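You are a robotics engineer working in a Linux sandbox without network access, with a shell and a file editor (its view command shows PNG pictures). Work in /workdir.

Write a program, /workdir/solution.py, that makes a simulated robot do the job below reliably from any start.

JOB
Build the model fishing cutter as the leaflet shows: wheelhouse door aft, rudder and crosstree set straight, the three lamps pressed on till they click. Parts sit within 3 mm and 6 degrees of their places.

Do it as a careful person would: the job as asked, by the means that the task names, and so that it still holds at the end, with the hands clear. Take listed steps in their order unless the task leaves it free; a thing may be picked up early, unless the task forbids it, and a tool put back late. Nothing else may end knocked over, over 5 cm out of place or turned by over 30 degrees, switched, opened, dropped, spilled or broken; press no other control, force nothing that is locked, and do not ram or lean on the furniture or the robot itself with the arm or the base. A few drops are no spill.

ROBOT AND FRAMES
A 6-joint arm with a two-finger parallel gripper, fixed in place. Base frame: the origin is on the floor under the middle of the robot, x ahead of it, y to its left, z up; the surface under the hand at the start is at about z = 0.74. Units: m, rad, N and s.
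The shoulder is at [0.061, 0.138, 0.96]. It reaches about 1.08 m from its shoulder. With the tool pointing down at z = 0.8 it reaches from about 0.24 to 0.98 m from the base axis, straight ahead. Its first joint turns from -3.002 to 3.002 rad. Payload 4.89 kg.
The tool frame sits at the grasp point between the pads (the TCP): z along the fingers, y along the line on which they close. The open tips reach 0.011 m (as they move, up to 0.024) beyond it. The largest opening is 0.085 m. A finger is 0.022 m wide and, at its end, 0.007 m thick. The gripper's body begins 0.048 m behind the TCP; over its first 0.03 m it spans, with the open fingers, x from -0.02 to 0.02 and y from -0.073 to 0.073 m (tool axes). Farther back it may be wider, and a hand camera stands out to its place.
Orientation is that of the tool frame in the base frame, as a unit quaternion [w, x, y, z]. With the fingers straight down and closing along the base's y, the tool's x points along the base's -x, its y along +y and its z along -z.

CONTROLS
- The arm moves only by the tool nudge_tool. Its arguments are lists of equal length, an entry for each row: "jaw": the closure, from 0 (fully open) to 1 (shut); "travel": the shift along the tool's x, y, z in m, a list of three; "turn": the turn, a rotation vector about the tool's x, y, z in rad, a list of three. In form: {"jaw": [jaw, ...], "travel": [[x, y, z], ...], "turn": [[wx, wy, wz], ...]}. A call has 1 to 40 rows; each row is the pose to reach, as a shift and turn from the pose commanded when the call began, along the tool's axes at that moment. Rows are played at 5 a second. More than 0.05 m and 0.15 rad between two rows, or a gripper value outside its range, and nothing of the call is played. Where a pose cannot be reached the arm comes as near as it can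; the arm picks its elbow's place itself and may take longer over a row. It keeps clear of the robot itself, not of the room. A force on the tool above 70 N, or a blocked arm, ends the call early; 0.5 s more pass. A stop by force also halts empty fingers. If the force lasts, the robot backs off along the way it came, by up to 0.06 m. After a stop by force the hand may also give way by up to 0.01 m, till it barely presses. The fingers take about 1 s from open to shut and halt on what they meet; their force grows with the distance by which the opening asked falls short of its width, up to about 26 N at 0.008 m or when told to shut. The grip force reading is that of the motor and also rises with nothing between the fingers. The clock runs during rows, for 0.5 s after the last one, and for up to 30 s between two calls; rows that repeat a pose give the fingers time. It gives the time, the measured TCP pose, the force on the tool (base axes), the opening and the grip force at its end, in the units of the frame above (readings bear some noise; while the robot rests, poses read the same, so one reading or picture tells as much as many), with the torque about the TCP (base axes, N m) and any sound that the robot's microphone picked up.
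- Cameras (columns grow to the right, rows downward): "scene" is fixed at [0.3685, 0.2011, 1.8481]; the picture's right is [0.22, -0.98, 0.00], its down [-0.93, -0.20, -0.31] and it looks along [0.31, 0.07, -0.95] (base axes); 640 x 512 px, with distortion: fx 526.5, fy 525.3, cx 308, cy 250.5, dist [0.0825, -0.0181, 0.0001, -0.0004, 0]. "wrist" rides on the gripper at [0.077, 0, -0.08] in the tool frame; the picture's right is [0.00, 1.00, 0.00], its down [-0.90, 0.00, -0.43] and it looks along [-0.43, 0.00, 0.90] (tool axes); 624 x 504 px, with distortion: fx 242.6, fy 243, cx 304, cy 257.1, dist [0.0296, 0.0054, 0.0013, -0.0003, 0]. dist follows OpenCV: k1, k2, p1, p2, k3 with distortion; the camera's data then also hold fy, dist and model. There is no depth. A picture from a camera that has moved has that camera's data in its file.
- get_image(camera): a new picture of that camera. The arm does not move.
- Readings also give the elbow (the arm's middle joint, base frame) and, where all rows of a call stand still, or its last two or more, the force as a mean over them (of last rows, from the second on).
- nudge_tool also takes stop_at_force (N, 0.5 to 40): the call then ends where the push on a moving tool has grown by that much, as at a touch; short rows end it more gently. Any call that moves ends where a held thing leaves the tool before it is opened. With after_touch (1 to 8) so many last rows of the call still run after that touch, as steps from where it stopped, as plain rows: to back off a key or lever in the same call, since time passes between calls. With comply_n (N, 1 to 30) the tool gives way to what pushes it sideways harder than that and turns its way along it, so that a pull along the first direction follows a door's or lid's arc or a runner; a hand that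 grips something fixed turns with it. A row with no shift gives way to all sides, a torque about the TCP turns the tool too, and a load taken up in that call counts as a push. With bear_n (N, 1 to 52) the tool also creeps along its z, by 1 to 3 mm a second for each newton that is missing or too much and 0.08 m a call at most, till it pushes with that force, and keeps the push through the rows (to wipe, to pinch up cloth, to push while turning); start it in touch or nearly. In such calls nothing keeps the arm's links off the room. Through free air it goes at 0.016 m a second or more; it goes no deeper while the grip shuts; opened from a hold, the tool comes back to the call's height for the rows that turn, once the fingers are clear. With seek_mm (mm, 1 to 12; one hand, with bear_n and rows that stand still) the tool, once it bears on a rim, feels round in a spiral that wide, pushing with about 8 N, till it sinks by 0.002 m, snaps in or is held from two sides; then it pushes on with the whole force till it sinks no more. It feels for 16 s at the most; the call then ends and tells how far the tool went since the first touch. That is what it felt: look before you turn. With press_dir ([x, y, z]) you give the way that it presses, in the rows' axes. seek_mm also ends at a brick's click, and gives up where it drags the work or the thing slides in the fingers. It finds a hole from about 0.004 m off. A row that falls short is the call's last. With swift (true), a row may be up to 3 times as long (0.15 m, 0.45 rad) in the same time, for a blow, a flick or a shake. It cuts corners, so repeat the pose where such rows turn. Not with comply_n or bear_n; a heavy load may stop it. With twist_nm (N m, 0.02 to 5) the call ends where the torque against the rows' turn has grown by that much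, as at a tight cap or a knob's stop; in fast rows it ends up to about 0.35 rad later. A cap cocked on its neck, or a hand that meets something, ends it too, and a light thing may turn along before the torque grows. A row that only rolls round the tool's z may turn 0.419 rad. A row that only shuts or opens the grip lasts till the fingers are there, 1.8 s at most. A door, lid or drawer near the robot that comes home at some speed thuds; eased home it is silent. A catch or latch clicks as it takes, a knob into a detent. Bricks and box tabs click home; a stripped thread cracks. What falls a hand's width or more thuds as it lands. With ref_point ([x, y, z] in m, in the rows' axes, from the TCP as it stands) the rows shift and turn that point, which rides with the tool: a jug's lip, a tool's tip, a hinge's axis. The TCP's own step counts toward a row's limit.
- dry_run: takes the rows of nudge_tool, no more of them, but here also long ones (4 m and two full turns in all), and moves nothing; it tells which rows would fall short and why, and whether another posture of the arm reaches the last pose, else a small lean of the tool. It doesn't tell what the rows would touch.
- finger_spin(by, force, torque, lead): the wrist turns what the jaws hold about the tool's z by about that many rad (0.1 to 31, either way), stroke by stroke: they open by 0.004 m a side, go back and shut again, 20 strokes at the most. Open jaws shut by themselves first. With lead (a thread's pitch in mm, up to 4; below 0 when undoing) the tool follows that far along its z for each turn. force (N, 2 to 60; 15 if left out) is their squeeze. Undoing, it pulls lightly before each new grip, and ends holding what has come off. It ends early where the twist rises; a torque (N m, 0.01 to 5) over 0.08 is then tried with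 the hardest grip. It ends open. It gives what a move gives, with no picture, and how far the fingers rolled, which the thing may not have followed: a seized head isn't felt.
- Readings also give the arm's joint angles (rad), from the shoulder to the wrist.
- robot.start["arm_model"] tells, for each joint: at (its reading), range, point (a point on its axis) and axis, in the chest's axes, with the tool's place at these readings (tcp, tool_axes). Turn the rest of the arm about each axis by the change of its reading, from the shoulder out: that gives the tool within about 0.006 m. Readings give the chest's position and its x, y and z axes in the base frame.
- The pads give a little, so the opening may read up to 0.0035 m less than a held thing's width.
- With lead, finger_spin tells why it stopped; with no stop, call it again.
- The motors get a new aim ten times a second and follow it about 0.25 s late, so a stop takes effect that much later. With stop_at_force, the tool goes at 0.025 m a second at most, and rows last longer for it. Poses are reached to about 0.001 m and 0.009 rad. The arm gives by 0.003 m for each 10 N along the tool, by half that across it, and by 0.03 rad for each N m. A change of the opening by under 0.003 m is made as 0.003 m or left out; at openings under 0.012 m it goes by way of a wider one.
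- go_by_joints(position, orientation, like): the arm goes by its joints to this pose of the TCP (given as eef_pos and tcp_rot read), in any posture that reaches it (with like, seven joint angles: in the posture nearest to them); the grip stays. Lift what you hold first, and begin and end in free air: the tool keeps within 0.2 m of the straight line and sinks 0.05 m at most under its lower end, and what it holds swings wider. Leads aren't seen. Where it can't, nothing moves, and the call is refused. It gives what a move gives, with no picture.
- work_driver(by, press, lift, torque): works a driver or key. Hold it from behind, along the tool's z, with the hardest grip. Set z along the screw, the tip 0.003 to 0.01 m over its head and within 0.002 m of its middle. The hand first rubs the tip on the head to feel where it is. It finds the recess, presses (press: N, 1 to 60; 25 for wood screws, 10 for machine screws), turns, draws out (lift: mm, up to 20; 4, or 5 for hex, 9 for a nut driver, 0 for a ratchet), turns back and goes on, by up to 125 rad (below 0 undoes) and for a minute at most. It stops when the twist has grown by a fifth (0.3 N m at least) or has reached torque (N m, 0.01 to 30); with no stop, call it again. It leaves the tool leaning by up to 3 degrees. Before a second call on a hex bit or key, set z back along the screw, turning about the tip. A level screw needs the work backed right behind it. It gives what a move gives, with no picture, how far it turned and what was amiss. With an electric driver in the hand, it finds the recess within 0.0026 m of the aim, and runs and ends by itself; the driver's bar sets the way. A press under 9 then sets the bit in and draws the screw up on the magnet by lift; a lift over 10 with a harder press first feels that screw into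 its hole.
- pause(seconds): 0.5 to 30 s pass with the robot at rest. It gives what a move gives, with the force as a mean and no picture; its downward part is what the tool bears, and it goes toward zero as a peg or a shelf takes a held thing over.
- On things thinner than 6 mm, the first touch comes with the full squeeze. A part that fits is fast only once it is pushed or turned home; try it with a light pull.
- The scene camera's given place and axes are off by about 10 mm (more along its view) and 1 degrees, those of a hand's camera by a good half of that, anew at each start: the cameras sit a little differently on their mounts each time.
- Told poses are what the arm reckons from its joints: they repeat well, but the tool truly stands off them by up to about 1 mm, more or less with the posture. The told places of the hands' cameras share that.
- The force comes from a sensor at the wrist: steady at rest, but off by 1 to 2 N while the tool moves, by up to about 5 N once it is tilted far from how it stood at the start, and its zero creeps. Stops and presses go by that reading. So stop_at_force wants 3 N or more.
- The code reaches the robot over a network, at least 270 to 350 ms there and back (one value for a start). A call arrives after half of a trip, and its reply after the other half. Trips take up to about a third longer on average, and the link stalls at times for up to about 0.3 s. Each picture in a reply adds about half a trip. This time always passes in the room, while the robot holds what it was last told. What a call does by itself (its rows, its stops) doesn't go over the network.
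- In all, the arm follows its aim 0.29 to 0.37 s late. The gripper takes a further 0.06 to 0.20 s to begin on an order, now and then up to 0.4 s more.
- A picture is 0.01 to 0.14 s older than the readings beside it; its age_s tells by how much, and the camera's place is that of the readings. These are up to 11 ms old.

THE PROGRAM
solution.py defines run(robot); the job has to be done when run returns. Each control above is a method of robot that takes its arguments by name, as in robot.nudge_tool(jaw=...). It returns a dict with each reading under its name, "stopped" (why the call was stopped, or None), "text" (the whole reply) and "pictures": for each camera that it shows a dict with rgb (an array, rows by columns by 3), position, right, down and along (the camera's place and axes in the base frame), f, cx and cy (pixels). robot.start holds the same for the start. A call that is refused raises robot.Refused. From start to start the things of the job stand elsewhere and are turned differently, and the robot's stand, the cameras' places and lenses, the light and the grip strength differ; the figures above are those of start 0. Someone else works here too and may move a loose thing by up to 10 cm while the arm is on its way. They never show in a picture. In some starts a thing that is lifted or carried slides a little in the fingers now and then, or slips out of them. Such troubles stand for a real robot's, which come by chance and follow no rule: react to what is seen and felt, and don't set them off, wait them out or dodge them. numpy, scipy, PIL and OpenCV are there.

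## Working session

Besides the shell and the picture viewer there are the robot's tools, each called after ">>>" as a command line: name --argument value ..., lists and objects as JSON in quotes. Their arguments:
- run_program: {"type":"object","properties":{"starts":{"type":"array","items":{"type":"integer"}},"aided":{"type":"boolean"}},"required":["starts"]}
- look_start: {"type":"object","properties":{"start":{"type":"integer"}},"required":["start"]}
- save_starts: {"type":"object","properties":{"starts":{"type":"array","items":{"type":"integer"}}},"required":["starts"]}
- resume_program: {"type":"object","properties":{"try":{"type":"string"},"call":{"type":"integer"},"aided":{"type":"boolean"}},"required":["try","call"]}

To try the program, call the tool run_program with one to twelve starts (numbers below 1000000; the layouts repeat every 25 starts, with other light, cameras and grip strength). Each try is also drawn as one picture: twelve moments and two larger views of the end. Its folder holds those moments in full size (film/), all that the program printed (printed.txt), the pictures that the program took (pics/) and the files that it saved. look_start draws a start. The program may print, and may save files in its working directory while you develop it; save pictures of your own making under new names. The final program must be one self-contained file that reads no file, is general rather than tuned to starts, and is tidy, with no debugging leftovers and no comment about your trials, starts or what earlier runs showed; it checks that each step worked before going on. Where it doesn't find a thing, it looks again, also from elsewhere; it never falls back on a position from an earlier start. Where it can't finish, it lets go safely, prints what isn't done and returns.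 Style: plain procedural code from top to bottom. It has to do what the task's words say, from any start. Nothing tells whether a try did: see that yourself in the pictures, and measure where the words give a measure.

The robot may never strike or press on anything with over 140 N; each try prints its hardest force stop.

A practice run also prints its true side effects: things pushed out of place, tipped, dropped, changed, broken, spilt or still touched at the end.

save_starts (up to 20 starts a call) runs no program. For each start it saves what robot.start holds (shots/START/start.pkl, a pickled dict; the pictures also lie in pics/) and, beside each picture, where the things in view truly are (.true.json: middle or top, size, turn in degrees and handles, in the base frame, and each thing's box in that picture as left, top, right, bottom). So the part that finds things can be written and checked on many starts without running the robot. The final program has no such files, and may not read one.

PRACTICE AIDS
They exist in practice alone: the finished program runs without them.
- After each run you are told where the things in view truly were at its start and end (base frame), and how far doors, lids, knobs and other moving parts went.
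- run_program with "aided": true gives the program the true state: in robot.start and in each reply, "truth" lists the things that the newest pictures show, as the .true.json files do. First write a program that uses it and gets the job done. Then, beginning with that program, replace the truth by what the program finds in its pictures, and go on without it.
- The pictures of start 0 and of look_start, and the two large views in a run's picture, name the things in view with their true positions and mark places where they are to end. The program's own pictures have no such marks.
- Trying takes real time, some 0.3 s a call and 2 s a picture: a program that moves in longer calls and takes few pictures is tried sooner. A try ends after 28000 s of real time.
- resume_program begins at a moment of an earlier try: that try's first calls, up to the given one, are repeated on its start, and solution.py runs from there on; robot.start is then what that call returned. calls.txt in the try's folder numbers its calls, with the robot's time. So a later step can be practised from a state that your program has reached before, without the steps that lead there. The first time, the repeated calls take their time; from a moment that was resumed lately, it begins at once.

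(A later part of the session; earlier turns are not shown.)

```bash
cd /workdir/dev; cat p6_survey.py p4_plan.py
```

```text
# ---------------------------------------------------------------- looking over the table


def polar(bearing, radius, z):
    return state["shoulder"] * (1, 1, 0) + (radius * np.cos(bearing), radius * np.sin(bearing), z)


def free_width():
    return None if state["held"] else FULL_WIDTH


def look_over(turn):
    """Views of the whole table. Each further turn takes them from other places."""
    bearings = [b for b in np.radians(np.arange(-150, 150, 2)) if inside_table(polar(b, 700, 0)) > 0] or [-1, 1]
    near, far = ((570, 0), (830, 1.5)) if turn % 2 == 0 else ((620, -2.6), (850, -1.5))
    views = []
    for (radius, roll), shares in ((near, (0.83, 0.5, 0.17)), (far, (0.15, 0.38, 0.62, 0.85))):
        for share in shares:
            point = polar(np.interp(share, (0, 1), (bearings[0], bearings[-1])) + 0.04 * turn, radius, state["table"] + 295)
            go(drawn_in(hand_at(point + UP * 110 * bool(state["held"]), -UP, roll)), free_width())
            views.append(look())
    return views


def facing(target, pointing, roll, distance):
    """A hand pose from which the camera has the target in the open part of its picture."""
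    T = hand_at(target, pointing, roll)
    for _ in range(3):
        T = hand_at(target - T[:3, :3] @ carry(CAMERA_MOUNT, (0, -0.15 * distance, distance)), pointing, roll)
    return drawn_in(T)


def look_round(target, distance=260):
    """Views of one place from four sides."""
    held, points, views = state["held"], obstacles(), []
    body = hand_with(free_width() or state["width"], held, held and held["pose"])
    out = unit((target - state["shoulder"]) * (1, 1, 0))
    left = np.cross(UP, out)
    for roll, tilt in ((2.5, 0 * out), (0.8, 0.45 * left), (-0.8, 0.45 * out), (-2.5, -0.45 * left)):
        for farther in range(0, 200, 30):
            T = facing(target, tilt - UP, roll, distance + farther)
            if reachable(T) and clearance(T, body, points) > 25 and over_table(T, body) > 70:
                go(T, free_width())
                views.append(look())
                break
    return views


def take_stock(views):
    """Checks the things on the table against the views, and looks in them for those that are lost."""
    for item in known():
        showing = best_views(views, item, 3) if item["on"] is None and item["kind"] != "leaflet" else []
        if showing:
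            last = item["pose"]
            share = np.mean(fit(showing, [item] + riders(item), [(item, FLAT * (2, 2, 0, 0, 0, 0.05))]))
            log(" stock", item["kind"], len(showing), round(share, 2))  # DEV
            if share < SEEN:
                item.update(pose=last, lost=True)
    for item in sorted(state["kit"].values(), key=lambda item: (item["kind"] != "hull", -item["shape"]["radius"])):
        if item["lost"] and (item["kind"] == "hull" or not state["kit"]["hull"]["lost"]):
            locate(views, item)


def search(wanted, views=()):
    """Looks till the wanted things are found: round the place where one was last, then all over the table."""
    views = list(views)
    for turn in range(4):
        missing = [item for item in wanted if is_lost(item)]
        if not missing:
            return
        if turn == 0 and not views:
            views = look_round(np.r_[where(missing[0])[:2, 3], state["table"] + 40], 300)
        elif turn > 0:
            views = views[-11:] + look_over(turn - 1 + (len(views) > 4))
        take_stock(views)
    missing = [item["kind"] for item in wanted if is_lost(item)]
    if missing:
        raise GiveUp("not found: " + ", ".join(missing))


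def survey():
    """Finds the hull, trues the camera on it, and then finds everything else."""
    hull, leaflet, rack = (state["kit"][name] for name in ("hull", "leaflet", "rack"))
    scene = make_view(state["robot"].start["pictures"]["scene"])
    balance([scene])
    outline_table([scene])
    for turn in range(3):
        views = look_over(turn)
        state["gain"] *= balance(views)
        outline_table(views)
        for item in (hull, leaflet, rack):
            for view in views:
                explain(view)
            found = guesses(views, item, [np.eye(4)])
            item.update(pose=found[0][1] if found else item["pose"], lost=not found)
        around = [] if hull["lost"] else look_round(carry(hull["pose"], (0, 0, 82)))
        hull["lost"] = leaflet["lost"] = rack["lost"] = True
        place = calibrate(around, hull["pose"]) if len(around) > 2 else None
        if place is not None:
            views += around
            hull.update(pose=place, lost=False)
            fit(views, [hull], [(state["camera"], MOUNT_PLAY), (hull, (5, 5, 1, 0, 0, 0.05))], (3, 2, 1.5, 1.5))
            state["table"] = hull["pose"][2, 3]
            log(" hull", six(hull["pose"]), "camera", six(inverse(CAMERA_MOUNT) @ state["camera"]["pose"]), state["gain"])  # DEV
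            outline_table(views)
            return search(list(state["kit"].values()), views)
    raise GiveUp("not found: hull")

# ---------------------------------------------------------------- how each part may be held


def grip(axis, x, z, width, lowest=1.5, cost=0.0, firm=True):
    """The pads close along this axis of the part, round a point of it, and stay so far above its foot."""
    return dict(frame=pose((x, 0, z), axis), width=width, lowest=lowest, cost=cost, firm=firm)


ACROSS, ALONG, ENDWISE = (0, 0, 0), (0, 0, np.pi / 2), (np.pi / 2, 0, 0)
LAMP_GRIPS = [grip(ACROSS, 0, 17.5, 14.6), grip(ENDWISE, 0, 11.8, 23.6, cost=6)]
GRIPS = {"casing": [grip(ACROSS, 6, 14, 56), grip(ENDWISE, 0, 10, 20, cost=3)]
         + [grip((0, 0, a), 32, 33, 8, 22, cost=8, firm=False) for a in np.arange(4) * np.pi / 4],
         "wheelhouse": [grip(ACROSS, 0, 33, 49.5), grip(ALONG, 0, 33, 48, cost=0.5), grip(ENDWISE, 0, 20, 40.2, cost=3)],
         "roof": [grip(ACROSS, 0, 5, 58), grip(ALONG, 0, 5, 56, cost=0.2)],
         "funnel": [grip(ACROSS, 0, 36, 20), grip(ACROSS, 0, 22, 20, cost=0.5), grip(ENDWISE, 0, 24, 48, cost=3)],
         "hatch": [grip(ACROSS, 0, 12, 56, 8.5), grip(ALONG, 0, 12, 50, 8.5, 0.2)]
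         + [grip((0, 0, a), 0, 25, 11, 17, cost=3) for a in np.arange(4) * np.pi / 4],
         "box": [grip(ACROSS, 0, 17, 48, 7), grip(ALONG, 0, 17, 28, 7, 0.2), grip(ENDWISE, 0, 11.5, 23, cost=3)],
         "capstan": [grip(ACROSS, 0, 20, 23), grip(ENDWISE, 0, 12.5, 25, cost=3)],
         "crosstree": [grip(ALONG, 0, 5, 14), grip(ACROSS, 0, 5, 68, cost=0.2), grip(ENDWISE, 0, 4.35, 8.7, cost=3)],
         "lifebuoy": [grip(ACROSS, 0, 5, 32.5, 1.0)],
         "red lamp": LAMP_GRIPS, "green lamp": LAMP_GRIPS, "yellow lamp": LAMP_GRIPS,
         "main mast": [grip(ACROSS, 0, 94, 11.5)],
         "mizzen mast": [grip(ACROSS, 0, 101, 11.6)] + [grip((0, 0, a), 0, 130, 5.8, cost=4) for a in np.arange(1, 4) * np.pi / 4],
         "flag": [grip(ACROSS, 0, 20, 14), grip(ALONG, -17.7, 18, 49.5, cost=3)],
         "rudder": [grip(ACROSS, -8, 12, 11.6, 3.5), grip(ALONG, -10.9, 12, 30.8, 3.5, 3)]}
OPEN_TO_LEAVE, STAND_OFF, MOST_LEAN = 9.0, 50.0, 1.12
BITES = [dict(depth=10, opening=15, cost=0), dict(depth=3.5, opening=7, cost=5)]


def backed(T, by):
    return T @ pose((0, 0, -by))


def is_round(item):
    return len(ALIKE[item["kind"]]) > 4


def lean(T):
    return np.arccos(np.clip(-T[..., 2, 2], -1, 1))


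def seated_hand(body, hold, width, depth, lowest, ups):
    """Raises a hand, given in the part's axes, till its pads clear what the part rests on."""
    tip = tip_reach(width)
    hand = backed(hold, tip - depth)
    for up in ups:
        floor = lowest if up[2] > 0.99 else (body["corners"] @ up).min() + 1.2
        hand = shifted(hand, up * max(0, floor - (carry(hand, [(-11, 0, tip), (11, 0, tip)]) @ up).min()))
    middle = carry(inverse(hand), hold[:3, 3])
    return hand if abs(middle[0]) < 10 and middle[2] < tip + 1.5 else None


def best_end(places, hand, width, opening, rise, points):
    """The place at which this hold leaves the arm most reach and the fingers most room, as (cost, place)."""
    ranked, shut, opened = [], hand_with(width), hand_with(min(width + opening, FULL_WIDTH))
    for P in places:
        T = P @ hand
        way = [T, backed(T, STAND_OFF), shifted(T, UP * rise)]
        if all(reachable(W) for W in way) and over_table(T, shut) > 0.3:
            _, stretch, roll = posture(way[1])
            ranked.append((0.15 * roll ** 2 + (max(0, stretch - 770) / 25) ** 2, P, way))
    best = (np.inf, None)
    for cost, P, way in sorted(ranked, key=lambda r: r[0]):
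        if cost < best[0]:
            gap = min([clearance(way[0], shut, points)] + [clearance(W, opened, points) for W in way])
            if gap > 1:
                best = min(best, (cost + (max(0, 6 - gap) / 4) ** 2, P), key=lambda b: b[0])
    return best


def upright_holds(places, hold):
    """Those of the places at which the pads close most nearly level and the hand comes from above."""
    hands = places @ hold
    slope = np.abs(hands[:, 2, 1]) + 9 * (lean(hands) > MOST_LEAN)
    return places[slope < min(slope.min() + 0.05, 0.3)]


def plan_hold(item, start, ends, rise, seating):
    """The best way to hold the item on its way from the start to one of the ends, or None."""
    kind, points, best = item["kind"], obstacles(item), dict(cost=np.inf)
    alike, pitches = np.array(ALIKE[kind]), np.radians(sorted(np.arange(-172.5, 181, 7.5), key=abs))
    firsts, lasts = start @ alike, np.vstack([end @ alike for end in ends])
    for bite, choice, pitch, side in itertools.product(BITES, GRIPS[kind], pitches, turns(1 + len(alike) % 2)):
        cost = bite["cost"] + choice["cost"] + item["doubt"] * CHANCE.random()
        if cost > best["cost"] or seating and not choice["firm"]:
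            continue
        hold, width = choice["frame"] @ side @ pose(turn=(0, pitch, 0)) @ pose(turn=(np.pi, 0, 0)), choice["width"]
        starts, stops = upright_holds(firsts, hold), upright_holds(lasts, hold)
        if not len(starts) or not len(stops):
            continue
        cost += 3 * lean(starts[0] @ hold) ** 2 + (12 if seating else 3) * lean(stops[0] @ hold) ** 2
        hand = seated_hand(item["shape"], hold, width, bite["depth"], choice["lowest"], [starts[0][2, :3], stops[0][2, :3]])
        if hand is None or cost > best["cost"]:
            continue
        take_cost, take = best_end(starts, hand, width, bite["opening"], 35 * bool(rise), points)
        if cost + take_cost < best["cost"]:
            leave_cost, leave = best_end(stops, hand, width, OPEN_TO_LEAVE, rise + 12 * bool(rise), points)
            if cost + take_cost + leave_cost < best["cost"]:
                turned = inverse(start) @ take
                best = dict(cost=cost + take_cost + leave_cost, hand=turned @ hand, end=leave @ inverse(turned),
                            width=width, opening=bite["opening"])
    return best if best["cost"] < np.inf else None


def free_spots(item, count):
    """Spots on the table, in easy reach and with room round them."""
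    spots = table_grid(30)
    radius = length(spots - state["shoulder"][:2])
    spots = spots[(inside_table(spots) > 55) & (radius > 430) & (radius < 800)]
    room = np.minimum(KDTree(obstacles(item)[:, :2]).query(spots)[0] - item["shape"]["radius"], 110)
    score = room - 0.04 * length(spots - where(item)[:2, 3]) + 10 * CHANCE.normal(size=len(spots))
    return spots[np.argsort(-score)[:count]]


def on_table(spots, rest):
    return [pose((x, y, state["table"]), (0, 0, a)) @ rest for x, y in spots for a in np.arange(8) * np.pi / 4]


def plan_regrip(item, seat, depth):
    """A move to a free spot, best one from which the part can then be taken to its seat, or None."""
    spots, best = free_spots(item, 2), None
    for rest in sorted(rests(item["kind"]), key=lambda T: -T[2, 2]):
        if plan_hold(item, where(item), on_table(spots, rest), 20, False):
            for end in on_table(spots, rest)[::8 if is_round(item) and abs(rest[2, 2]) > 0.9 else 1]:
                plan = plan_hold(item, where(item), [end], 20, False)
                if plan and (best is None or plan["cost"] < best["cost"]):
                    onward = plan_hold(item, plan["end"], [seat], depth, True)
                    plan["cost"] += onward["cost"] if onward else 100 + 20 * CHANCE.random()
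                    best = plan if best is None or plan["cost"] < best["cost"] else best
    return best


def plan_move(item, seat, depth):
    """The next move of the part and whether it leads to the seat. A lying part is stood up on the table first, if it can be."""
    plan = plan_hold(item, where(item), [seat], depth, True)
    lying = abs(where(item)[2, 2]) < 0.85
    detour = plan_regrip(item, seat, depth) if plan is None or lying else None
    if detour and (plan is None or detour["cost"] + 0.5 < plan["cost"]):
        return detour, False
    return plan, True
```

```bash
cd /workdir/dev; cat p7_build.py
```

```text
# ---------------------------------------------------------------- taking and fitting one part

IN_HAND, ON_SEAT = np.array([1.0, 0.3, 0.6, 0.01, 0.02, 0.01]), np.array([1.5, 1.5, 1, 0.025, 0.025, 0.06])
HULL_PLAY, NEAR = (1.5, 1.5, 0.5, 0, 0, 0.006), (5, 3, 2, 1.5)
SWIVELS, ON_MASTS = ("rudder", "flag", "crosstree"), ("flag", "crosstree", "yellow lamp")
TAPS = [np.sqrt(k + 1.5) * np.array([np.cos(2.4 * k), np.sin(2.4 * k), 0]) for k in range(18)]


def step_of(item):
    name = next(name for name, other in state["kit"].items() if other is item)
    _, carrier, at, depth = next(step for step in STEPS if step[0] == name)
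    return state["kit"][carrier], at, depth


def seat_of(item):
    """Where the part belongs."""
    carrier, at, _ = step_of(item)
    return where(carrier) @ pose(at)


def places_for(item):
    """Poses off the table at which a part may be: on its way onto its seat, or in the rack."""
    places = [shifted(seat_of(item), UP * rise) for rise in (0, step_of(item)[2])]
    return places + [where(state["kit"]["rack"]) @ T for kind, T in RACKED.items() if kind == item["kind"]]


def off_seat(item):
    """How far the part is from its seat: sideways, upward, in tilt and in heading."""
    misses = [inverse(seat_of(item)) @ where(item) @ S for S in ALIKE[item["kind"]]]
    miss = min(misses, key=lambda T: length(turn_of(T)))
    return length(miss[:2, 3]), miss[2, 3], np.arccos(min(miss[2, 2], 1)), abs(heading(miss)) * (not is_round(item))


def sits_right(item, slack=0.0):
    """What can swivel is set straighter than it has to be, unless that was tried twice."""
    sideways, height, tilt, twist = off_seat(item)
    angle = 0.055 + 0.015 * min(item["nudged"], 2) if item["kind"] in SWIVELS else 0.1
    straight_enough = twist < angle and tilt < (angle if item["kind"] == "flag" else 0.11)
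    return straight_enough and sideways < 2.8 + slack and -4 - slack < height < 2.5 + slack


def attach(item, carrier):
    item.update(pose=inverse(where(carrier)) @ where(item) if carrier else where(item), on=carrier)


def lose(item, why):
    item.update(pose=where(item), on=None, lost=True, fell=True)
    raise Mishap(why)


def base_of(item):
    return base_of(item["on"]) if isinstance(item["on"], dict) else item


def is_aboard(item):
    return base_of(item) is state["kit"]["hull"]


def check_base(view, base):
    """Trues the hull's or the rack's pose on a near view. Returns whether it is still there."""
    last = base["pose"]
    share = fit([view], [base], [(base, HULL_PLAY)], (7,) + NEAR)[0]
    if share < 0.6:
        base["pose"] = last
        share = refit([view], base, FLAT * (6, 6, 0, 0, 0, 0.04), 8)
    log("  base", base["kind"], round(share, 2), six(inverse(last) @ base["pose"]))  # DEV
    if share < 0.5:
        base.update(pose=last, lost=True)
    return not base["lost"]


def true_up(views, item, spread, wide_spread, reaches=NEAR):
    """Fits the part near its pose, and farther round if it doesn't show well there. Returns the share of edges found."""
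    last = item["pose"]
    best = (refit(views, item, spread, 1, reaches), item["pose"])
    if best[0] < FOUND:
        item["pose"] = last
        best = max(best, (refit(views, item, wide_spread, 10) - 0.1, item["pose"]), key=lambda b: b[0])
    item["pose"] = best[1]
    return best[0]


def side_view():
    """One more view, with the hand rolled where it stands, if there is room for that."""
    body, points = hand_with(state["width"]), obstacles()
    for roll in (0.9, -0.9):
        way = straight(state["hand"], state["hand"] @ pose(turn=(0, 0, roll)))
        if all(reachable(T) and clearance(T, body, points) > 5 for T in way):
            play(way + way[-1:])
            return [look()]
    return []


def confirm(item):
    """Trues a part's pose from near by, and gives it up for lost if it doesn't show there."""
    views, last = [look()], item["pose"]
    if item["on"] and not check_base(views[0], base_of(item)):
        raise Mishap(f"the {base_of(item)['kind']} has moved")
    if item["kind"] == "flag":
        views += side_view()
    resting = item["on"] is None and carry(last, item["shape"]["corners"])[:, 2].min() < state["table"] + 3
    spread = np.array([3, 3, 0.3, 0, 0, 0.1]) if resting else ON_SEAT
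    share = true_up(views, item, spread, 2 * spread, (8,) * bool(resting) + NEAR)
    log("  confirm", item["kind"], round(share, 2), six(inverse(last) @ item["pose"])); draw(views[-1], [item], "confirm")  # DEV
    if share < SEEN:
        item["pose"] = last
        lose(item, f"the {item['kind']} is not where it was")


def take(item, plan):
    """Looks at the part from near by and grips it."""
    width, expected = min(plan["width"] + plan["opening"], FULL_WIDTH), where(item) @ plan["hand"]
    if not go(backed(expected, STAND_OFF), width):
        lose(item, f"the way to the {item['kind']} is blocked")
    confirm(item)
    grasp = where(item) @ plan["hand"]
    if length(grasp[:3, 3] - expected[:3, 3]) > 6 or length(turn_of(inverse(expected) @ grasp)) > 0.2:
        raise Mishap(f"the {item['kind']} has shifted")
    play(straight(state["hand"], backed(grasp, 35), 5) + straight(backed(grasp, 35), grasp, 4) + [grasp], stop_at_force=6)
    if length(grasp[:3, 3] - state["hand"][:3, 3]) < 3:
        set_width(0)
        if abs(state["width"] - plan["width"] + 0.3) < 3:
            off = carry(inverse(state["hand"]), grasp[:3, 3])
            item.update(pose=shifted(inverse(plan["hand"]), off * (1, 0, 1)), on="hand")
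            state.update(held=item, grip=state["width"], hold=item["pose"])
            return
        set_width(width)
    slide(backed(grasp, STAND_OFF), 8)
    lose(item, f"the fingers missed the {item['kind']}")


def lift(item, carrier):
    """Draws the part off what carried it, or up from the table."""
    rise = 35 if carrier is None or carrier["kind"] == "rack" else step_of(item)[2] + 15
    way = UP if carrier is None else where(item)[:3, 2] * np.sign(where(item)[2, 2])
    slide(drawn_in(shifted(state["hand"], way * rise)), 8 if carrier is None else 4)


def sight(item, carrier):
    """Sees where the seat is and whether the part has slid in the fingers. Returns whether the carrier is still there."""
    view, best = look(), (-1, None)
    if not check_base(view, base_of(carrier)):
        return False
    if carrier["on"]:
        share = refit([view], carrier, ON_SEAT * (1 if "mast" in carrier["kind"] else 0.4), 1, NEAR)
        log("  carrier", carrier["kind"], round(share, 2), six(carrier["pose"]))  # DEV
    for slid in (0, 2.5, 5, 7.5, 10, -2.5):
        if best[0] < 0.65:
            item["pose"] = shifted(state["hold"], -slid * unit(view["hand"][2, :3] * (1, 0, 1)))
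            best = max(best, (refit([view], item, IN_HAND, 1, (4, 3, 2, 1.5)) - 0.13 * bool(slid), item["pose"]), key=lambda b: b[0])
    item["pose"] = best[1]
    log("  hover", item["kind"], round(best[0], 2), (carry(item["pose"], item["shape"]["middle"]) - carry(state["hold"], item["shape"]["middle"])).round(1), six(item["pose"] @ inverse(state["hold"]))[3:]); draw(view, [item, carrier], "hover")  # DEV
    return True


def above(item, goal):
    """How far the held part's lower end is from its place at the goal, along the base axes."""
    foot = np.array([0, 0, 0 if goal[2, 2] > 0 else item["shape"]["corners"][:, 2].max()])
    return carry(where(item), foot) - carry(goal, foot)


def lower(item, goal, depth):
    """Lowers the held part till it touches, slowly at the seat's mouth and bottom. Returns its height over the seat."""
    off = above(item, goal)
    levels = [off[2]]
    while levels[-1] > -10:
        levels.append(levels[-1] - (1 if levels[-1] < 7 or abs(levels[-1] - depth) < 6 else 3.5))
    sideways = off * (1, 1, 0) * (off[2] > depth + 1)
    play([shifted(state["hand"], UP * (level - off[2]) - sideways) for level in levels], stop_at_force=4)
    log("  lowered", above(item, goal))  # DEV
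    return above(item, goal)[2]


def find_way_in(item, goal, depth):
    """Lowers the part into its seat, feeling for the way in if it lands on the rim. Returns whether it went in."""
    enough, height = min(0.48 * depth, 5), lower(item, goal, depth)
    # A mast sways along with what slides on its tip, so there the part is lifted and tried a little aside.
    for aside in TAPS if item["kind"] in ON_MASTS else ():
        if height > depth - 3:
            slide(shifted(state["hand"], UP * 3.5), 2)
            height = lower(item, shifted(goal, aside), depth)
    for reach in (2, 4):
        if height > enough and not (item["kind"] in ON_MASTS and height > depth - 3):
            play([state["hand"]] * 2, bear_n=8, seek_mm=reach, press_dir=(-state["hand"][2, :3]).tolist())
            log("  sought", above(item, goal))  # DEV
            height = above(item, goal)[2]
            if enough < height < depth - 1.5:
                height = lower(item, goal, depth)
    return -7 < height < 0.48 * depth


def click_on(item):
    """Pushes the held lamp down, harder each time, till it is heard to click."""
    for force in (11, 16, 22, 28):
        if "snap" not in state["sounds"]:
            way = state["hand"][:3, :3] @ (state["hand"][2, :3] * (0.5, 0.5, 1))
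            slide(shifted(state["hand"], -way / way[2] * (force / 2 + 3)), 1, stop_at_force=force)
            log("  pushed", force, state["hand"][:3, 3], state["sounds"])  # DEV
    item["clicked"] = "snap" in state["sounds"]


def brace_flag(item):
    """Draws the held flag aft against its pin, so that it has no room to droop, and eases off so the mast won't spring."""
    ahead = unit(where(item)[:3, 0] * (1, 1, 0))
    slide(where(item) @ pose(turn=(0, 0.02, 0)) @ inverse(item["pose"]))
    before = state["hand"][:3, 3]  # DEV
    slide(shifted(state["hand"], -7 * ahead), 0.5, stop_at_force=3)
    slide(shifted(state["hand"], 4.5 * ahead), 0.5)
    log("  drawn", state["hand"][:3, 3] - before, (state["hand"][:3, 3] - before) @ ahead)  # DEV


def push_home(item, goal, depth):
    state["sounds"] = ""
    if not find_way_in(item, goal, depth):
        return False
    if "lamp" in item["kind"]:
        click_on(item)
    if item["kind"] == "flag":
        brace_flag(item)
    return True


def let_go(item, carrier, goal):
    """Opens the fingers, backs off and sees how the part has come to rest."""
    state["held"] = None
    item.update(pose=goal, on=None)
    attach(item, carrier)
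    set_width(state["grip"] + OPEN_TO_LEAVE)
    slide(backed(state["hand"], STAND_OFF), 10)
    confirm(item)


def put(item, carrier, seat, depth):
    """Brings the held part to a pose on the carrier, or on the table, and leaves it there. Returns whether it did."""

    def goal():
        return where(carrier) @ seat if carrier else seat

    def hand_for(rise):
        return shifted(goal(), UP * rise) @ inverse(item["pose"])

    for _ in range(3 if carrier else 1):
        if carrier and is_lost(carrier):
            search([carrier])
        if not reachable(hand_for(depth + 10)) or clearance(hand_for(0), hand_with(state["width"]), obstacles()) < -1:
            return False
        if length(hand_for(depth + 10)[:3, 3] - state["hand"][:3, 3]) > 25 and not go(drawn_in(hand_for(depth + 35))):
            back_off()
            return False
        slide(hand_for(depth + 10), 4, stop_at_force=5)
        if carrier and not sight(item, carrier):
            continue
        slide(hand_for(depth + 5), 3, stop_at_force=5)
        if push_home(item, goal(), depth) if carrier else lower(item, goal(), 0) < 12:
            let_go(item, carrier, goal())
            return True
        slide(shifted(state["hand"], UP * max(depth + 10 - above(item, goal())[2], 5)), 4)
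    return False


def back_off():
    slide(drawn_in(shifted(state["hand"], UP * 30)), 10)


def set_aside(item):
    """Puts the held part down: back in the rack, or on a free spot of the table."""
    hand, item["doubt"] = inverse(item["pose"]), item["doubt"] + 1
    if item["kind"] in RACKED and put(item, state["kit"]["rack"], RACKED[item["kind"]], 22):
        return
    spots, points = free_spots(item, 3), obstacles()
    for rest in sorted(rests(item["kind"]), key=lambda T: -T[2, 2]):
        places = upright_holds(np.vstack([T @ np.array(ALIKE[item["kind"]]) for T in on_table(spots, rest)]), hand)
        place = best_end(places, hand, state["grip"], OPEN_TO_LEAVE, 20, points)[1]
        if place is not None and put(item, None, place, 0):
            return
    spot = hand_at(np.r_[spots[0], state["table"]], -UP, 0)
    go(shifted(spot, UP * (40 - over_table(spot, hand_with(state["width"], item, item["pose"])))))
    slide(shifted(state["hand"], -UP * 50), 2, stop_at_force=4)
    item.update(pose=where(item), on=None, lost=True, fell=True)
    state["held"] = None
    set_width(state["grip"] + 30)
    slide(backed(state["hand"], 70), 12)


def press(item):
    """Presses a lamp down with the shut fingertips."""
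    top, points = carry(where(item), (0, 0, 23.7)), obstacles(item)
    out = unit((top - state["shoulder"]) * (1, 1, 0))
    for tilt, roll in itertools.product((0, 0.2, 0.4, 0.6), (0, 0.8, -0.8, 1.6, -1.6)):
        T = backed(hand_at(top, tilt * out - UP, roll), tip_reach(0))
        if reachable(shifted(T, UP * 30)) and clearance(shifted(T, -UP * 3), hand_with(0), points) > 1.5:
            if go(shifted(T, UP * 30), 0) and not slide(shifted(T, UP * 7), 4, stop_at_force=4):
                state["sounds"] = ""
                if slide(shifted(T, -UP * 6), 1, stop_at_force=4):
                    slide(shifted(state["hand"], -UP * 22), 1, stop_at_force=35)
                log("  pressed", state["hand"][:3, 3] - T[:3, 3], state["sounds"])  # DEV
                item["clicked"] = "snap" in state["sounds"]
            slide(backed(T, STAND_OFF), 8)
            return confirm(item)


def nudge(item):
    """Grips a part that is on its seat but not right, sets it straight and pushes it home. Returns whether there was room."""
    carrier, _, depth = step_of(item)
    plan = plan_hold(item, where(item), [seat_of(item)], 0, True)
    log_plan(item, plan, "nudge")  # DEV
    if plan:
        seat = inverse(where(carrier)) @ plan["end"]
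        take(item, plan)
        item["nudged"] += 1
        goal = where(carrier) @ seat
        slide(shifted(goal, UP * max(above(item, goal)[2], 1)) @ inverse(item["pose"]), 2, stop_at_force=10)
        push_home(item, goal, depth)
        let_go(item, carrier, goal)
    return bool(plan)


def move(item):
    """Takes the part to its seat, or to a spot on the table from which it can be taken there."""
    carrier, _, depth = step_of(item)
    plan, direct = plan_move(item, seat_of(item), depth)
    log_plan(item, plan, direct)  # DEV
    if plan is None:
        lose(item, f"there is no room to grip the {item['kind']}")
    seat, stood_on = inverse(where(carrier)) @ plan["end"], item["on"]
    take(item, plan)
    lift(item, stood_on)
    if not (put(item, carrier, seat, depth) if direct else put(item, None, plan["end"], 0)):
        set_aside(item)


def fit_part(item):
    """Brings one part to its seat, and begins anew after each mishap. Returns whether it got there."""
    carrier, _, depth = step_of(item)
    pushes = 0
    for attempt in range(10):
        log("==", item["kind"], "attempt", attempt); snapshot(item)  # DEV
        try:
            search([carrier, item])
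            sideways, height, tilt, twist = off_seat(item)
            log("  off seat", np.round([sideways, height, tilt, twist], 2), item["clicked"])  # DEV
            if not (sideways < 4 and tilt < 0.2 and -4 < height < depth - 1):
                move(item)
                continue
            attach(item, carrier)
            if "lamp" in item["kind"]:
                if item["clicked"] or pushes > 1 and height < 1.5:
                    return True
                press(item)
            elif sits_right(item):
                return True
            elif pushes > 1 and height > 2.5:
                move(item)
            elif not nudge(item):
                break
            pushes += 1
        except Mishap as mishap:
            log("!! mishap:", mishap)  # DEV
            item["doubt"] += 0.5
            back_off()
    return is_aboard(item)


# ---------------------------------------------------------------- the job


def inspect():
    """Looks at the boat from all sides, and trues the poses of the parts on it."""
    hull = state["kit"]["hull"]
    views = look_round(carry(hull["pose"], (-120, 0, 130)), 230) + look_round(carry(hull["pose"], (80, 0, 130)), 230)
    fit(views, [hull], [(hull, HULL_PLAY)])
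    for item in riders(hull):
        # A box hardly shows under another, and it is right if that one is.
        last, showing = item["pose"], [] if item["kind"] == "box" and riders(item) else best_views(views, item, 4)
        share = true_up(showing, item, ON_SEAT, ON_SEAT * (1, 1, 1, 1, 1, 4)) if showing else 1
        log(" inspect", item["kind"], len(showing), round(share, 2), np.round(off_seat(item), 2))  # DEV
        if share < 0.38:
            item.update(pose=where(item["on"]) @ last, on=None, lost=True, fell=True)


def not_right(names):
    parts = ((name, state["kit"][name]) for name in names)
    return [name for name, item in parts
            if not (is_aboard(item) and sits_right(item, 1.2) and (item["clicked"] or "lamp" not in name))]


def build(names):
    """Fits these parts in their order, then looks the boat over and mends what is amiss."""
    for _ in range(3):
        for name in not_right(names):
            if not fit_part(state["kit"][name]):
                break
        inspect()
        if not not_right(names):
            return
    if not all(is_aboard(state["kit"][name]) for name in names):
        raise GiveUp("a part would not go in its place")


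def begin(robot):
    kit = {name: thing(name, np.eye(4)) for name in ("hull", "leaflet", "rack")}
    kit.update({name: thing(name.replace("upper ", ""), np.eye(4)) for name, *_ in STEPS})
    for name, item in kit.items():
        item.update(dict(pose=RACKED[name], on=kit["rack"]) if name in RACKED else dict(lost=True))
    state.update(robot=robot, kit=kit, camera=thing("camera", CAMERA_MOUNT, "hand"), table=740.0, gain=np.ones(3, np.float32),
                 shoulder=np.array(robot.start["chest position"]) * 1000 + (60, 0, 0), offset=np.zeros(3),
                 held=None, jaw=0.0, sounds="")
    note(robot.start)


def run(robot):
    robot = counting(robot)  # DEV
    begin(robot)
    names, reason = [step[0] for step in STEPS], "not as it should be"
    try:
        if restore():  # DEV
            pass  # DEV
        else:  # DEV
            survey()  # DEDENT
        # The mizzen's boom bars the way to the rudder, so all that is below the masts is checked before they go up.
        if not is_aboard(state["kit"]["mizzen mast"]):  # DEV
            build(names[:names.index("mizzen mast")])  # DEDENT
        build(names)
    except (GiveUp, Mishap, robot.Refused) as error:
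        reason = str(error)
    try:
        if state["held"]:
            set_aside(state["held"])
        go(drawn_in(shifted(state["hand"], UP * max(0, state["table"] + 330 - state["hand"][2, 3]))))
    except (GiveUp, Mishap, robot.Refused) as error:
        print(f"Could not draw back: {error}.")
    print(f"Not done ({reason}): {', '.join(not_right(names))}." if not_right(names) else "The cutter is built.")
    report()  # DEV
```

```bash
cd /workdir/dev; cat p9_dev.py h.py lv.py drop.py t30.py t13.py; ls ../runs | tail -20
```

```text
# DEV ------------------------------------------------------------
import pickle, time, os
np.set_printoptions(precision=2, suppress=True, linewidth=220)
DEV = dict(calls=0, t=0, notes=[], file=None, t0=time.time())
RESUME = None
def log(*a):
    if DEV["file"] is None: DEV["file"] = open("log.txt", "w")
    print("%4d %4.0f" % (DEV["calls"], DEV["t"]), *a, file=DEV["file"], flush=True)
    if str(a[0]).startswith("!!"): DEV["notes"].append(" ".join(map(str, (DEV["calls"],) + a)))
def log_play(reply, end, n, options):
    DEV["t"] = reply["time"]
    log("   play", n, {k: v for k, v in options.items() if k != "press_dir"} or "", (state["hand"][:3, 3] - end[:3, 3]).round(1), np.round(reply["ft_force"], 1), round(state["width"], 1), reply["stopped"] or "",
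        [l for l in reply["text"].splitlines() if "heard" in l] or "", reply.get("heard") or "")
def log_plan(item, plan, direct):
    log("  plan", direct, plan and (round(plan["cost"], 2), plan["width"], "lean", np.degrees([lean(where(item) @ plan["hand"]), lean(plan["end"] @ plan["hand"])]).round(), six(where(item))), "cpu", round(time.time() - DEV["t0"]))
def keep(view, picture):
    view["n"] = DEV["calls"]; view["raw"] = picture["rgb"]
    pickle.dump(dict(view={k: view[k] for k in ("raw", "hand", "lens", "dist")}, state=frozen(), truth=DEV.get("truth")), open("v%04d.pkl" % view["n"], "wb"))
def frozen():
    names = {id(t): n for n, t in state["kit"].items()}
    d = {k: v for k, v in state.items() if k not in ("robot", "kit", "camera", "held")}
    d["camera"] = state["camera"]["pose"]; d["held"] = names.get(id(state["held"]))
    d["kit"] = {n: dict({k: v for k, v in t.items() if k not in ("shape", "on")}, on=names.get(id(t["on"]), t["on"])) for n, t in state["kit"].items()}
    return d
def thaw(d):
    kit = {n: dict(dict(doubt=0.0, nudged=0), **t, shape=SHAPES[t["kind"]]) for n, t in d["kit"].items()}
    for t in kit.values(): t["on"] = kit.get(t["on"], t["on"])
    state.update({k: v for k, v in d.items() if k not in ("kit", "camera", "held")}, kit=kit, camera=thing("camera", d["camera"], "hand"), held=kit.get(d["held"]))
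def snapshot(item):
    pickle.dump(dict(state=frozen(), name=[n for n, t in state["kit"].items() if t is item][0], calls=DEV["calls"]), open("s%04d.pkl" % DEV["calls"], "wb"))
def restore():
    if RESUME is None: return False
    d = pickle.loads(RESUME); thaw(d["state"]); DEV["calls"] = d["calls"]; note(state["robot"].start)
    return True
def draw(view, shown, name, k=2):
    im = cv2.resize(view["raw"], None, fx=k, fy=k, interpolation=cv2.INTER_CUBIC).copy()
    for t in shown:
        e = outline(view, t, known()); o, w = snap(view, e, 2)
        for p, a, b in zip(e["uv"], o, w):
            q = (p + 0.5) * k - 0.5
            cv2.circle(im, (int(q[0] * 8), int(q[1] * 8)), 7, (0, 0, 255) if (b > 0 and abs(a) < 1) else (255, 0, 255), -1, cv2.LINE_AA, 3)
    cv2.imwrite("o%04d_%s_%s.jpg" % (view["n"], name, shown[0]["kind"].replace(" ", "_")), im[:, :, ::-1])
def six(T): return np.r_[T[:3, 3], np.degrees(turn_of(T))].round(2)
class counting:
    def __init__(self, robot): self.robot = robot
    def __getattr__(self, name):
        a = getattr(self.robot, name)
        if name in ("nudge_tool", "get_image", "pause", "go_by_joints", "dry_run"):
            DEV["calls"] += 1
            def call(**k):
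                r = a(**k); DEV["truth"] = r.get("truth"); return r
            return call
        return a
def report():
    print("; ".join(DEV["notes"])[-900:]); print("calls", DEV["calls"], "sim", round(DEV["t"]), "real", round(time.time() - DEV["t0"]))
    pickle.dump(frozen(), open("end.pkl", "wb"))
import os
os.environ['OMP_NUM_THREADS']='1'; os.environ['OPENBLAS_NUM_THREADS']='1'
import pickle, sys, time, json, glob
_a=sys.argv; sys.argv=['x']; sys.path.insert(0,'/workdir/dev'); import mk; sys.argv=_a
open('/tmp/core.py','w').write(mk.src)
exec(compile(mk.src,'/tmp/core.py','exec'))
cv2.setNumThreads(1)
from geo import sheet
def log(*a):
    if VERBOSE or not str(a[0]).startswith('   '): print(*a,flush=True)
VERBOSE=bool(os.environ.get('V'))
NAMES={'cutter hull':'hull','engine casing':'casing','wheelhouse':'wheelhouse','wheelhouse roof':'roof','funnel':'funnel','fish hatch':'hatch','lifebuoy':'lifebuoy','fish box':'box','capstan':'capstan','main mast':'main mast','crosstree':'crosstree','mizzen mast':'mizzen mast','danish flag':'flag','rudder':'rudder','red side lamp':'red lamp','green side lamp':'green lamp'}
def as_view(v,width=85.2):
    return dict(raw=v['raw'],rgb=np.float32(v['raw'])*state['gain'],hand=v['hand'],lens=v['lens'],dist=v['dist'],camera=state['camera'],fingers=[dict(shape=shape(finger_solids(width,0.8)),pose=np.eye(4),on='hand')])
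def loadv(f):
    d=pickle.load(open(f,'rb')); thaw(d['state']); return as_view(d['view'],state['width'])
def overlay(v,shown,k=3,pad=15,box=None,reach=2):
    E=[outline(v,t,all_but(*shown)+shown) for t in shown]
    uv=np.vstack([e['uv'] for e in E]+[np.zeros((0,2))])
    if box is None:
        if len(uv)==0: uv=np.array([[100,100.]])
        lo=np.maximum(uv.min(0)-pad,0).astype(int); hi=(uv.max(0)+pad).astype(int)
    else: lo,hi=np.array(box[:2]),np.array(box[2:])
    im=cv2.resize(v['raw'][lo[1]:hi[1],lo[0]:hi[0]],None,fx=k,fy=k,interpolation=cv2.INTER_CUBIC).copy()
    for e in E:
        o,w=snap(v,e,reach)
        for p,a,b in zip(e['uv'],o,w):
            q=(p-lo+0.5)*k-0.5
            cv2.circle(im,(int(q[0]*8),int(q[1]*8)),8,(0,0,255) if (b>0 and abs(a)<1) else (255,0,255),-1,cv2.LINE_AA,3)
    return im
NAMES['masthead lamp']='yellow lamp'
def bbox_mid(t):
    c=t['shape']['corners']; return (c.min(0)+c.max(0))/2
def truth_of(d,t,view=None):
    m=carry(where(t,view),bbox_mid(t))
    c=[u for u in d['truth'] or [] if NAMES.get(u['name'])==t['kind']]
    if not c: return None
    u=min(c,key=lambda u:length(np.array(u['centre'])*1000-m)); return np.array(u['centre'])*1000-m,u
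import sys,re
f=sys.argv[1]; a=int(sys.argv[2]) if len(sys.argv)>2 else 0; b=int(sys.argv[3]) if len(sys.argv)>3 else 10**6
full='f' in sys.argv[4:]
import os
if not os.path.exists(f): f='/workdir/runs/%s/log.txt'%f
for l in open(f):
    n=int(l[:4])
    if not a<=n<=b: continue
    body=l[10:].rstrip()
    if body.startswith('      ') or body.startswith(' stock') and float(body.split()[-1])>0.55: continue
    if not full:
        if body.startswith('   play') and not ('stopped' in body or 'heard' in body or 'bear' in body): continue
        if body.startswith('  go') and float(body.split('spare')[1].split()[0])>=0: continue
        if body.startswith('  base') and float(body.split()[2])>0.7 and max(abs(float(x)) for x in re.findall(r'-?\d+\.?\d*',body.split('[')[1]))<1: continue
        if body.startswith('  off seat') and float(re.findall(r'-?\d+\.?\d*',body)[0])>30: continue
    body=body.replace('np.float64','').replace('array','').replace('the force on the tool changed by as much as was asked','F').replace("; the commanded pose now lies on the row's line, as far along as the tool got",'').replace('; the commanded pose is now the measured one','').replace('stop_at_force','saf')
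    body=re.sub(r' +',' ',body).replace('[ ','[').replace(' ]',']')
    print(n,body[:230])

_play, _put = play, put
DROP = dict(rng=None, armed=False, seen=set())
def put(item, carrier, seat, depth):
    if DROP["rng"] is None: DROP["rng"] = np.random.default_rng(int(state["kit"]["hull"]["pose"][0, 3] * 1000) % 100000)
    DROP["armed"] = carrier is not None and carrier["kind"] != "rack" and id(item) not in DROP["seen"] and DROP["rng"].random() < PDROP
    if carrier is not None: DROP["seen"].add(id(item))
    return _put(item, carrier, seat, depth)
def play(poses, **options):
    item = state["held"]
    if DROP["armed"] and item and not options and len(poses) > 3:
        H = inverse(state["kit"]["hull"]["pose"])
        at = np.array([carry(H @ T @ item["pose"], item["shape"]["middle"]) for T in poses])
        over = np.flatnonzero(np.abs(at[:, 1]) < np.interp(at[:, 0], *np.transpose(RAIL)[:2], 0, 0) + 25)
        over = [k for k in over if abs(at[k, 0]) < 215 and length(at[k, :2] - at[-1, :2]) > 8]
        if len(over):
            k = DROP["rng"].choice(over); DROP["armed"] = False
            _play(poses[:k + 1])
            log("!! TEST DROP", item["kind"], at[k].round())
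            state["robot"].nudge_tool(jaw=[max(0, 1 - (state["width"] + 12) / 85.2)] * 4, travel=[[0, 0, 0]] * 4, turn=[[0, 0, 0]] * 4)
            return _play([state["hand"]] * 4)
    return _play(poses, **options)
PDROP = 0.4
exec(open('h.py').read())
ims=[]
for a in sys.argv[1:]:
    r,n,k=a.split(':'); k=k.replace('_',' '); v=loadv('/workdir/runs/%s/v%04d.pkl'%(r,int(n))); it=state['kit'][k]
    if it['on'] is not None and it is not state['held']: sh=refit([v],it,ON_SEAT,1,NEAR)
    else: sh=refit([v],it,IN_HAND,1,NEAR)
    c=pixels(v,carry(where(it,v),it['shape']['middle'])).astype(int)
    R=60; box=(max(c[0]-R,0),max(c[1]-R,0),c[0]+R,min(c[1]+R,503)); z=4
    raw=cv2.resize(np.clip(v['rgb'][box[1]:box[3],box[0]:box[2]],0,255).astype(np.uint8),None,fx=z,fy=z,interpolation=cv2.INTER_CUBIC)
    im=overlay(v,[it],k=z,box=box)
    for i in (raw,im): ims.append(np.pad(i,((0,480-i.shape[0]),(0,480-i.shape[1]),(0,0))))
    print(a,round(sh,2),six(it['pose']))
sheet(ims,4,'a.png')
exec(open('h.py').read())
for s in map(int,sys.argv[1:]):
    thaw(pickle.load(open('/tmp/state%d.pkl'%s,'rb')))
    out=[]; t0=time.time()
    for name,*_ in STEPS:
        item=state['kit'][name]; carrier,_,depth=step_of(item); txt=name[:8]
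        for k in range(4):
            plan,direct=plan_move(item,seat_of(item),depth)
            if plan is None: txt+=' NONE'; break
            txt+=' %s%d/%d(%.1f)'%('' if direct else 'R',*np.degrees([lean(where(item)@plan['hand']),lean(plan['end']@plan['hand'])]).round(),plan['cost'])
            if direct: break
            item.update(pose=plan['end'],on=None)
        item.update(pose=plan['end'] if plan and direct else seat_of(item),on=None); attach(item,carrier)
        out.append(txt)
    print(s,round(time.time()-t0),' | '.join(out),flush=True)
012_start3
012_start5
012_start8
013_start0
014_start27
014_start29
014_start31
014_start32
014_start34
014_start36
015_start27
016_start27
017_start27
018_start27
019_start50
019_start51
019_start53
019_start55
019_start58
019_start60
```

```bash
cd /workdir/runs; d=$(ls -d *start58); tail -40 $d/log.txt | cut -c1-250; tail -5 $d/calls.txt | cut -c1-400
```

```text
 226  790        green lamp 0.45 0.62 [ 316.17 -746.98  832.25   19.8    41.27   57.63]
 226  790        green lamp 0.39 0.5 [ 319.22 -736.05  833.65   44.4    28.76   14.08]
 226  790        green lamp 0.45 0.48 [ 318.99 -756.81  838.91    6.55   74.92  110.21]
 226  790        green lamp 0.41 0.57 [ 337.63 -756.93  841.62   63.01  -93.5  -124.16]
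 226  790        green lamp 0.39 0.63 [ 335.48 -739.71  832.59   42.75  -16.69  -57.75]
 226  790  locate green lamp 0.72 [ 318.58 -747.87  832.     11.62   31.91   70.7 ]
 226  790   off seat [ 81.69 -60.17   0.55   0.  ] False
 226  790   plan True (np.float64(3.45), 14.6, 'lean', array([ 9., 23.]), array([ 318.58, -747.87,  832.  ,   11.62,   31.91,   70.7 ])) cpu 1159
 226  790   go [ 337. -741.  910.] height 940 spare 2.0 [20, 5]
 227  805    play 20  [0.2 0.2 0.5] [1.2 0.3 0. ] 29.6   
 228  808    play 3 {'stop_at_force': 12} [-0.8  0.1 -0.4] [0.8 0.3 0.1] 29.6   
 229  808   confirm green lamp 0.7 [ 0.14 -0.69 -0.07 -0.58  1.22  1.27]
 230  812    play 13 {'stop_at_force': 6} [ 0.3  0.  -0.3] [1.  0.5 0.4] 29.6   
 231  814    play 4  [ 0.  -0.2  0.1] [ 0.2 -0.7  0.2] 15.0   
 232  817    play 6  [ 0.5  0.3 -0.1] [ 1.   0.3 -0.7] 15.0   
 232  817   go [ 393. -713.  968.] height 955 spare 5.0 [10, 20]
 233  822    play 21  [-0.4 -0.5  0.2] [1.6 0.4 0.2] 15.0   
 234  825    play 8 {'stop_at_force': 5} [ 0.6 -0.4  0.1] [1.8 0.4 0.6] 15.0   
 235  825   base hull 0.86 [ 0.45 -0.43 -0.25  0.    0.   -0.07]
 235  825   hover green lamp 0.7 [0.6 0.2 0.2] [ 0.    0.62 -0.  ]
 236  827    play 3 {'stop_at_force': 5} [-0.  -0.1  0.4] [2.2 0.4 0.7] 15.0   
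 237  832    play 27 {'stop_at_force': 4} [-0.3  0.3 12.3] [2.3 0.3 1.6] 15.0 stopped in row 19: the force on the tool changed by as much as was asked; the commanded pose now lies on the row's line, as far along as the tool got  
 237  832   lowered [-0.27  0.28  1.69]
 238  834    play 10 {'stop_at_force': 11} [-0.2  1.1  8.5] [ 2.3 -0.2  2.2] 15.0 stopped in row 9: the force on the tool changed by as much as was asked; the commanded pose now lies on the row's line, as far along as the tool got  
 238  834   pushed 11 [ 393.59 -712.98  924.71] 
 239  838    play 13 {'stop_at_force': 16} [-0.6  2.2  9.8] [ 2.5 -0.5  1.4] 15.0 stopped in row 11: the force on the tool changed by as much as was asked; the commanded pose now lies on the row's line, as far along as the tool got ['heard: snap'] sn
 239  838   pushed 16 [ 393.49 -712.88  923.51] snap
 240  840    play 4  [0.  0.1 0. ] [2.3 0.5 0.6] 24.1   
 241  842    play 6  [-0.1  0.1  0.1] [ 2.   0.3 -0.1] 24.1   
 242  842   base hull 0.9 [-0.22  0.24 -0.06  0.    0.   -0.01]
 242  842   confirm green lamp 0.85 [ 0.28 -0.43 -0.06 -0.01 -0.01 -0.11]
 242  842 == green lamp attempt 3
 242  842   off seat [ 0.51 -0.06  0.    0.  ] True
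 242  842 == red lamp attempt 0
 242  842   off seat [ 211.52 -144.73    1.57    0.  ] False
 242  842   plan False (np.float64(4.12), 14.6, 'lean', array([45., 45.]), array([ 223.2 , -544.53,  747.13,   97.65,  -64.13, -114.39])) cpu 1239
 242  842   go [ 165. -521.  801.] height 831 spare 2.0 [20, 0]
 243  863    play 34  [  9.9 -12.7  10.1] [ 1.7 -0.8  0.9] 29.9   
 244  863   go [ 184. -545. 1070.] height 849 spare 10.0 [20, 20]
 245  866    play 8  [-0.7  0.4 -0. ] [ 1.5 -0.7  0.3] 29.9   
240 839.9 s nudge_tool
241 842.1 s nudge_tool
242 842.4 s get_image
243 862.6 s nudge_tool
244 865.6 s nudge_tool
```

```bash
cd /workdir/dev; for s in 50 51 53 55 60; do echo "=== $s"; grep -n "TEST DROP" ../runs/019_start$s/log.txt | tail -1; grep -c . ../runs/019_start$s/log.txt; done; python lv.py 019_start51 0 400 | grep -v "^[0-9]* *stock" | tail -30
```

```text
=== 50
112:  28  109 !! TEST DROP casing [-79.  19. 213.]
1651
=== 51
148:  41  146 !! TEST DROP casing [-122.   -3.  213.]
503
=== 53
696: 334 1077 !! TEST DROP flag [-205.    3.  247.]
798
=== 55
822: 374 1340 !! TEST DROP box [ 88. -11. 151.]
5483
=== 60
733: 368 1267 !! TEST DROP main mast [-38.  72. 236.]
811
22  locate wheelhouse 0.83 [462.6 -413.72 740.02 0. 0. 175.02]
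22  locate crosstree 0.92 [210.65 -1007.67 740.02 0. 0. -53.67]
22  locate box 0.92 [343.17 -590.8 740.02 0. 0. 151.97]
22  locate box 0.9 [123.76 -807.51 740.02 0. 0. 79.48]
22  locate funnel 0.9 [553.07 -739.5 740.02 0. 0. -13.99]
22  locate lifebuoy 0.92 [523.75 -351.8 740.02 0. 0. 118.8]
22  locate capstan 0.81 [174.59 -670.75 740.02 0. 0. 8.46]
22  locate green lamp 0.78 [768.67 -569.71 747.07 -69.71 96.36 117.43]
22  locate red lamp 0.7 [413.6 -495.35 747.07 95.05 -74.68 -120.01]
22  locate yellow lamp 0.86 [222.62 -563.39 747.07 74.3 51.49 -16.12]
22 == casing attempt 0
22  plan False ((10.78), 8, 'lean', ([30., 30.]), ([687.01, -802.64, 740.02, -0. , -0. , -136.54])) cpu 281
25  confirm casing 0.99 [-0.35 0.65 -0.36 0. 0. 0.01]
32  play 17 {'saf': 4} [0.5 -0.5 13.1] [2.1 -0.4 0.3] 8.0 stopped in row 8: F
32  lowered [0.5 -0.59 2.12]
35  confirm casing 0.99 [0.59 -0.52 -0.28 0. 0. -1.88]
35 == casing attempt 1
35  plan True ((1.1), 56, 'lean', ([0., 0.]), ([805.16, -94.54, 739.74, -0. , -0. , -91.88])) cpu 333
37  confirm casing 0.99 [0.75 -0.53 -0.01 0. 0. -0.13]
41 !! TEST DROP casing [-122. -3. 213.]
43 !! mishap: the casing slipped out
44 == casing attempt 2
52  locate casing 0.44 [621.48 -525.74 934.74 -0. 0.14 -132.61]
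52  locate lifebuoy 0.09 [523.75 -351.8 740.02 0. 0. 118.8]
67  locate casing 0.42 [621.48 -525.74 934.74 -0. 0.14 -132.61]
67  locate lifebuoy 0.1 [523.75 -351.8 740.02 0. 0. 118.8]
81  locate casing 0.47 [621.48 -525.74 934.74 -0. 0.14 -132.61]
81  locate lifebuoy 0.16 [523.75 -351.8 740.02 0. 0. 118.8]
96  locate casing 0.47 [621.48 -525.74 934.74 -0. 0.14 -132.61]
96  locate lifebuoy 0.28 [523.75 -351.8 740.02 0. 0. 118.8]
```

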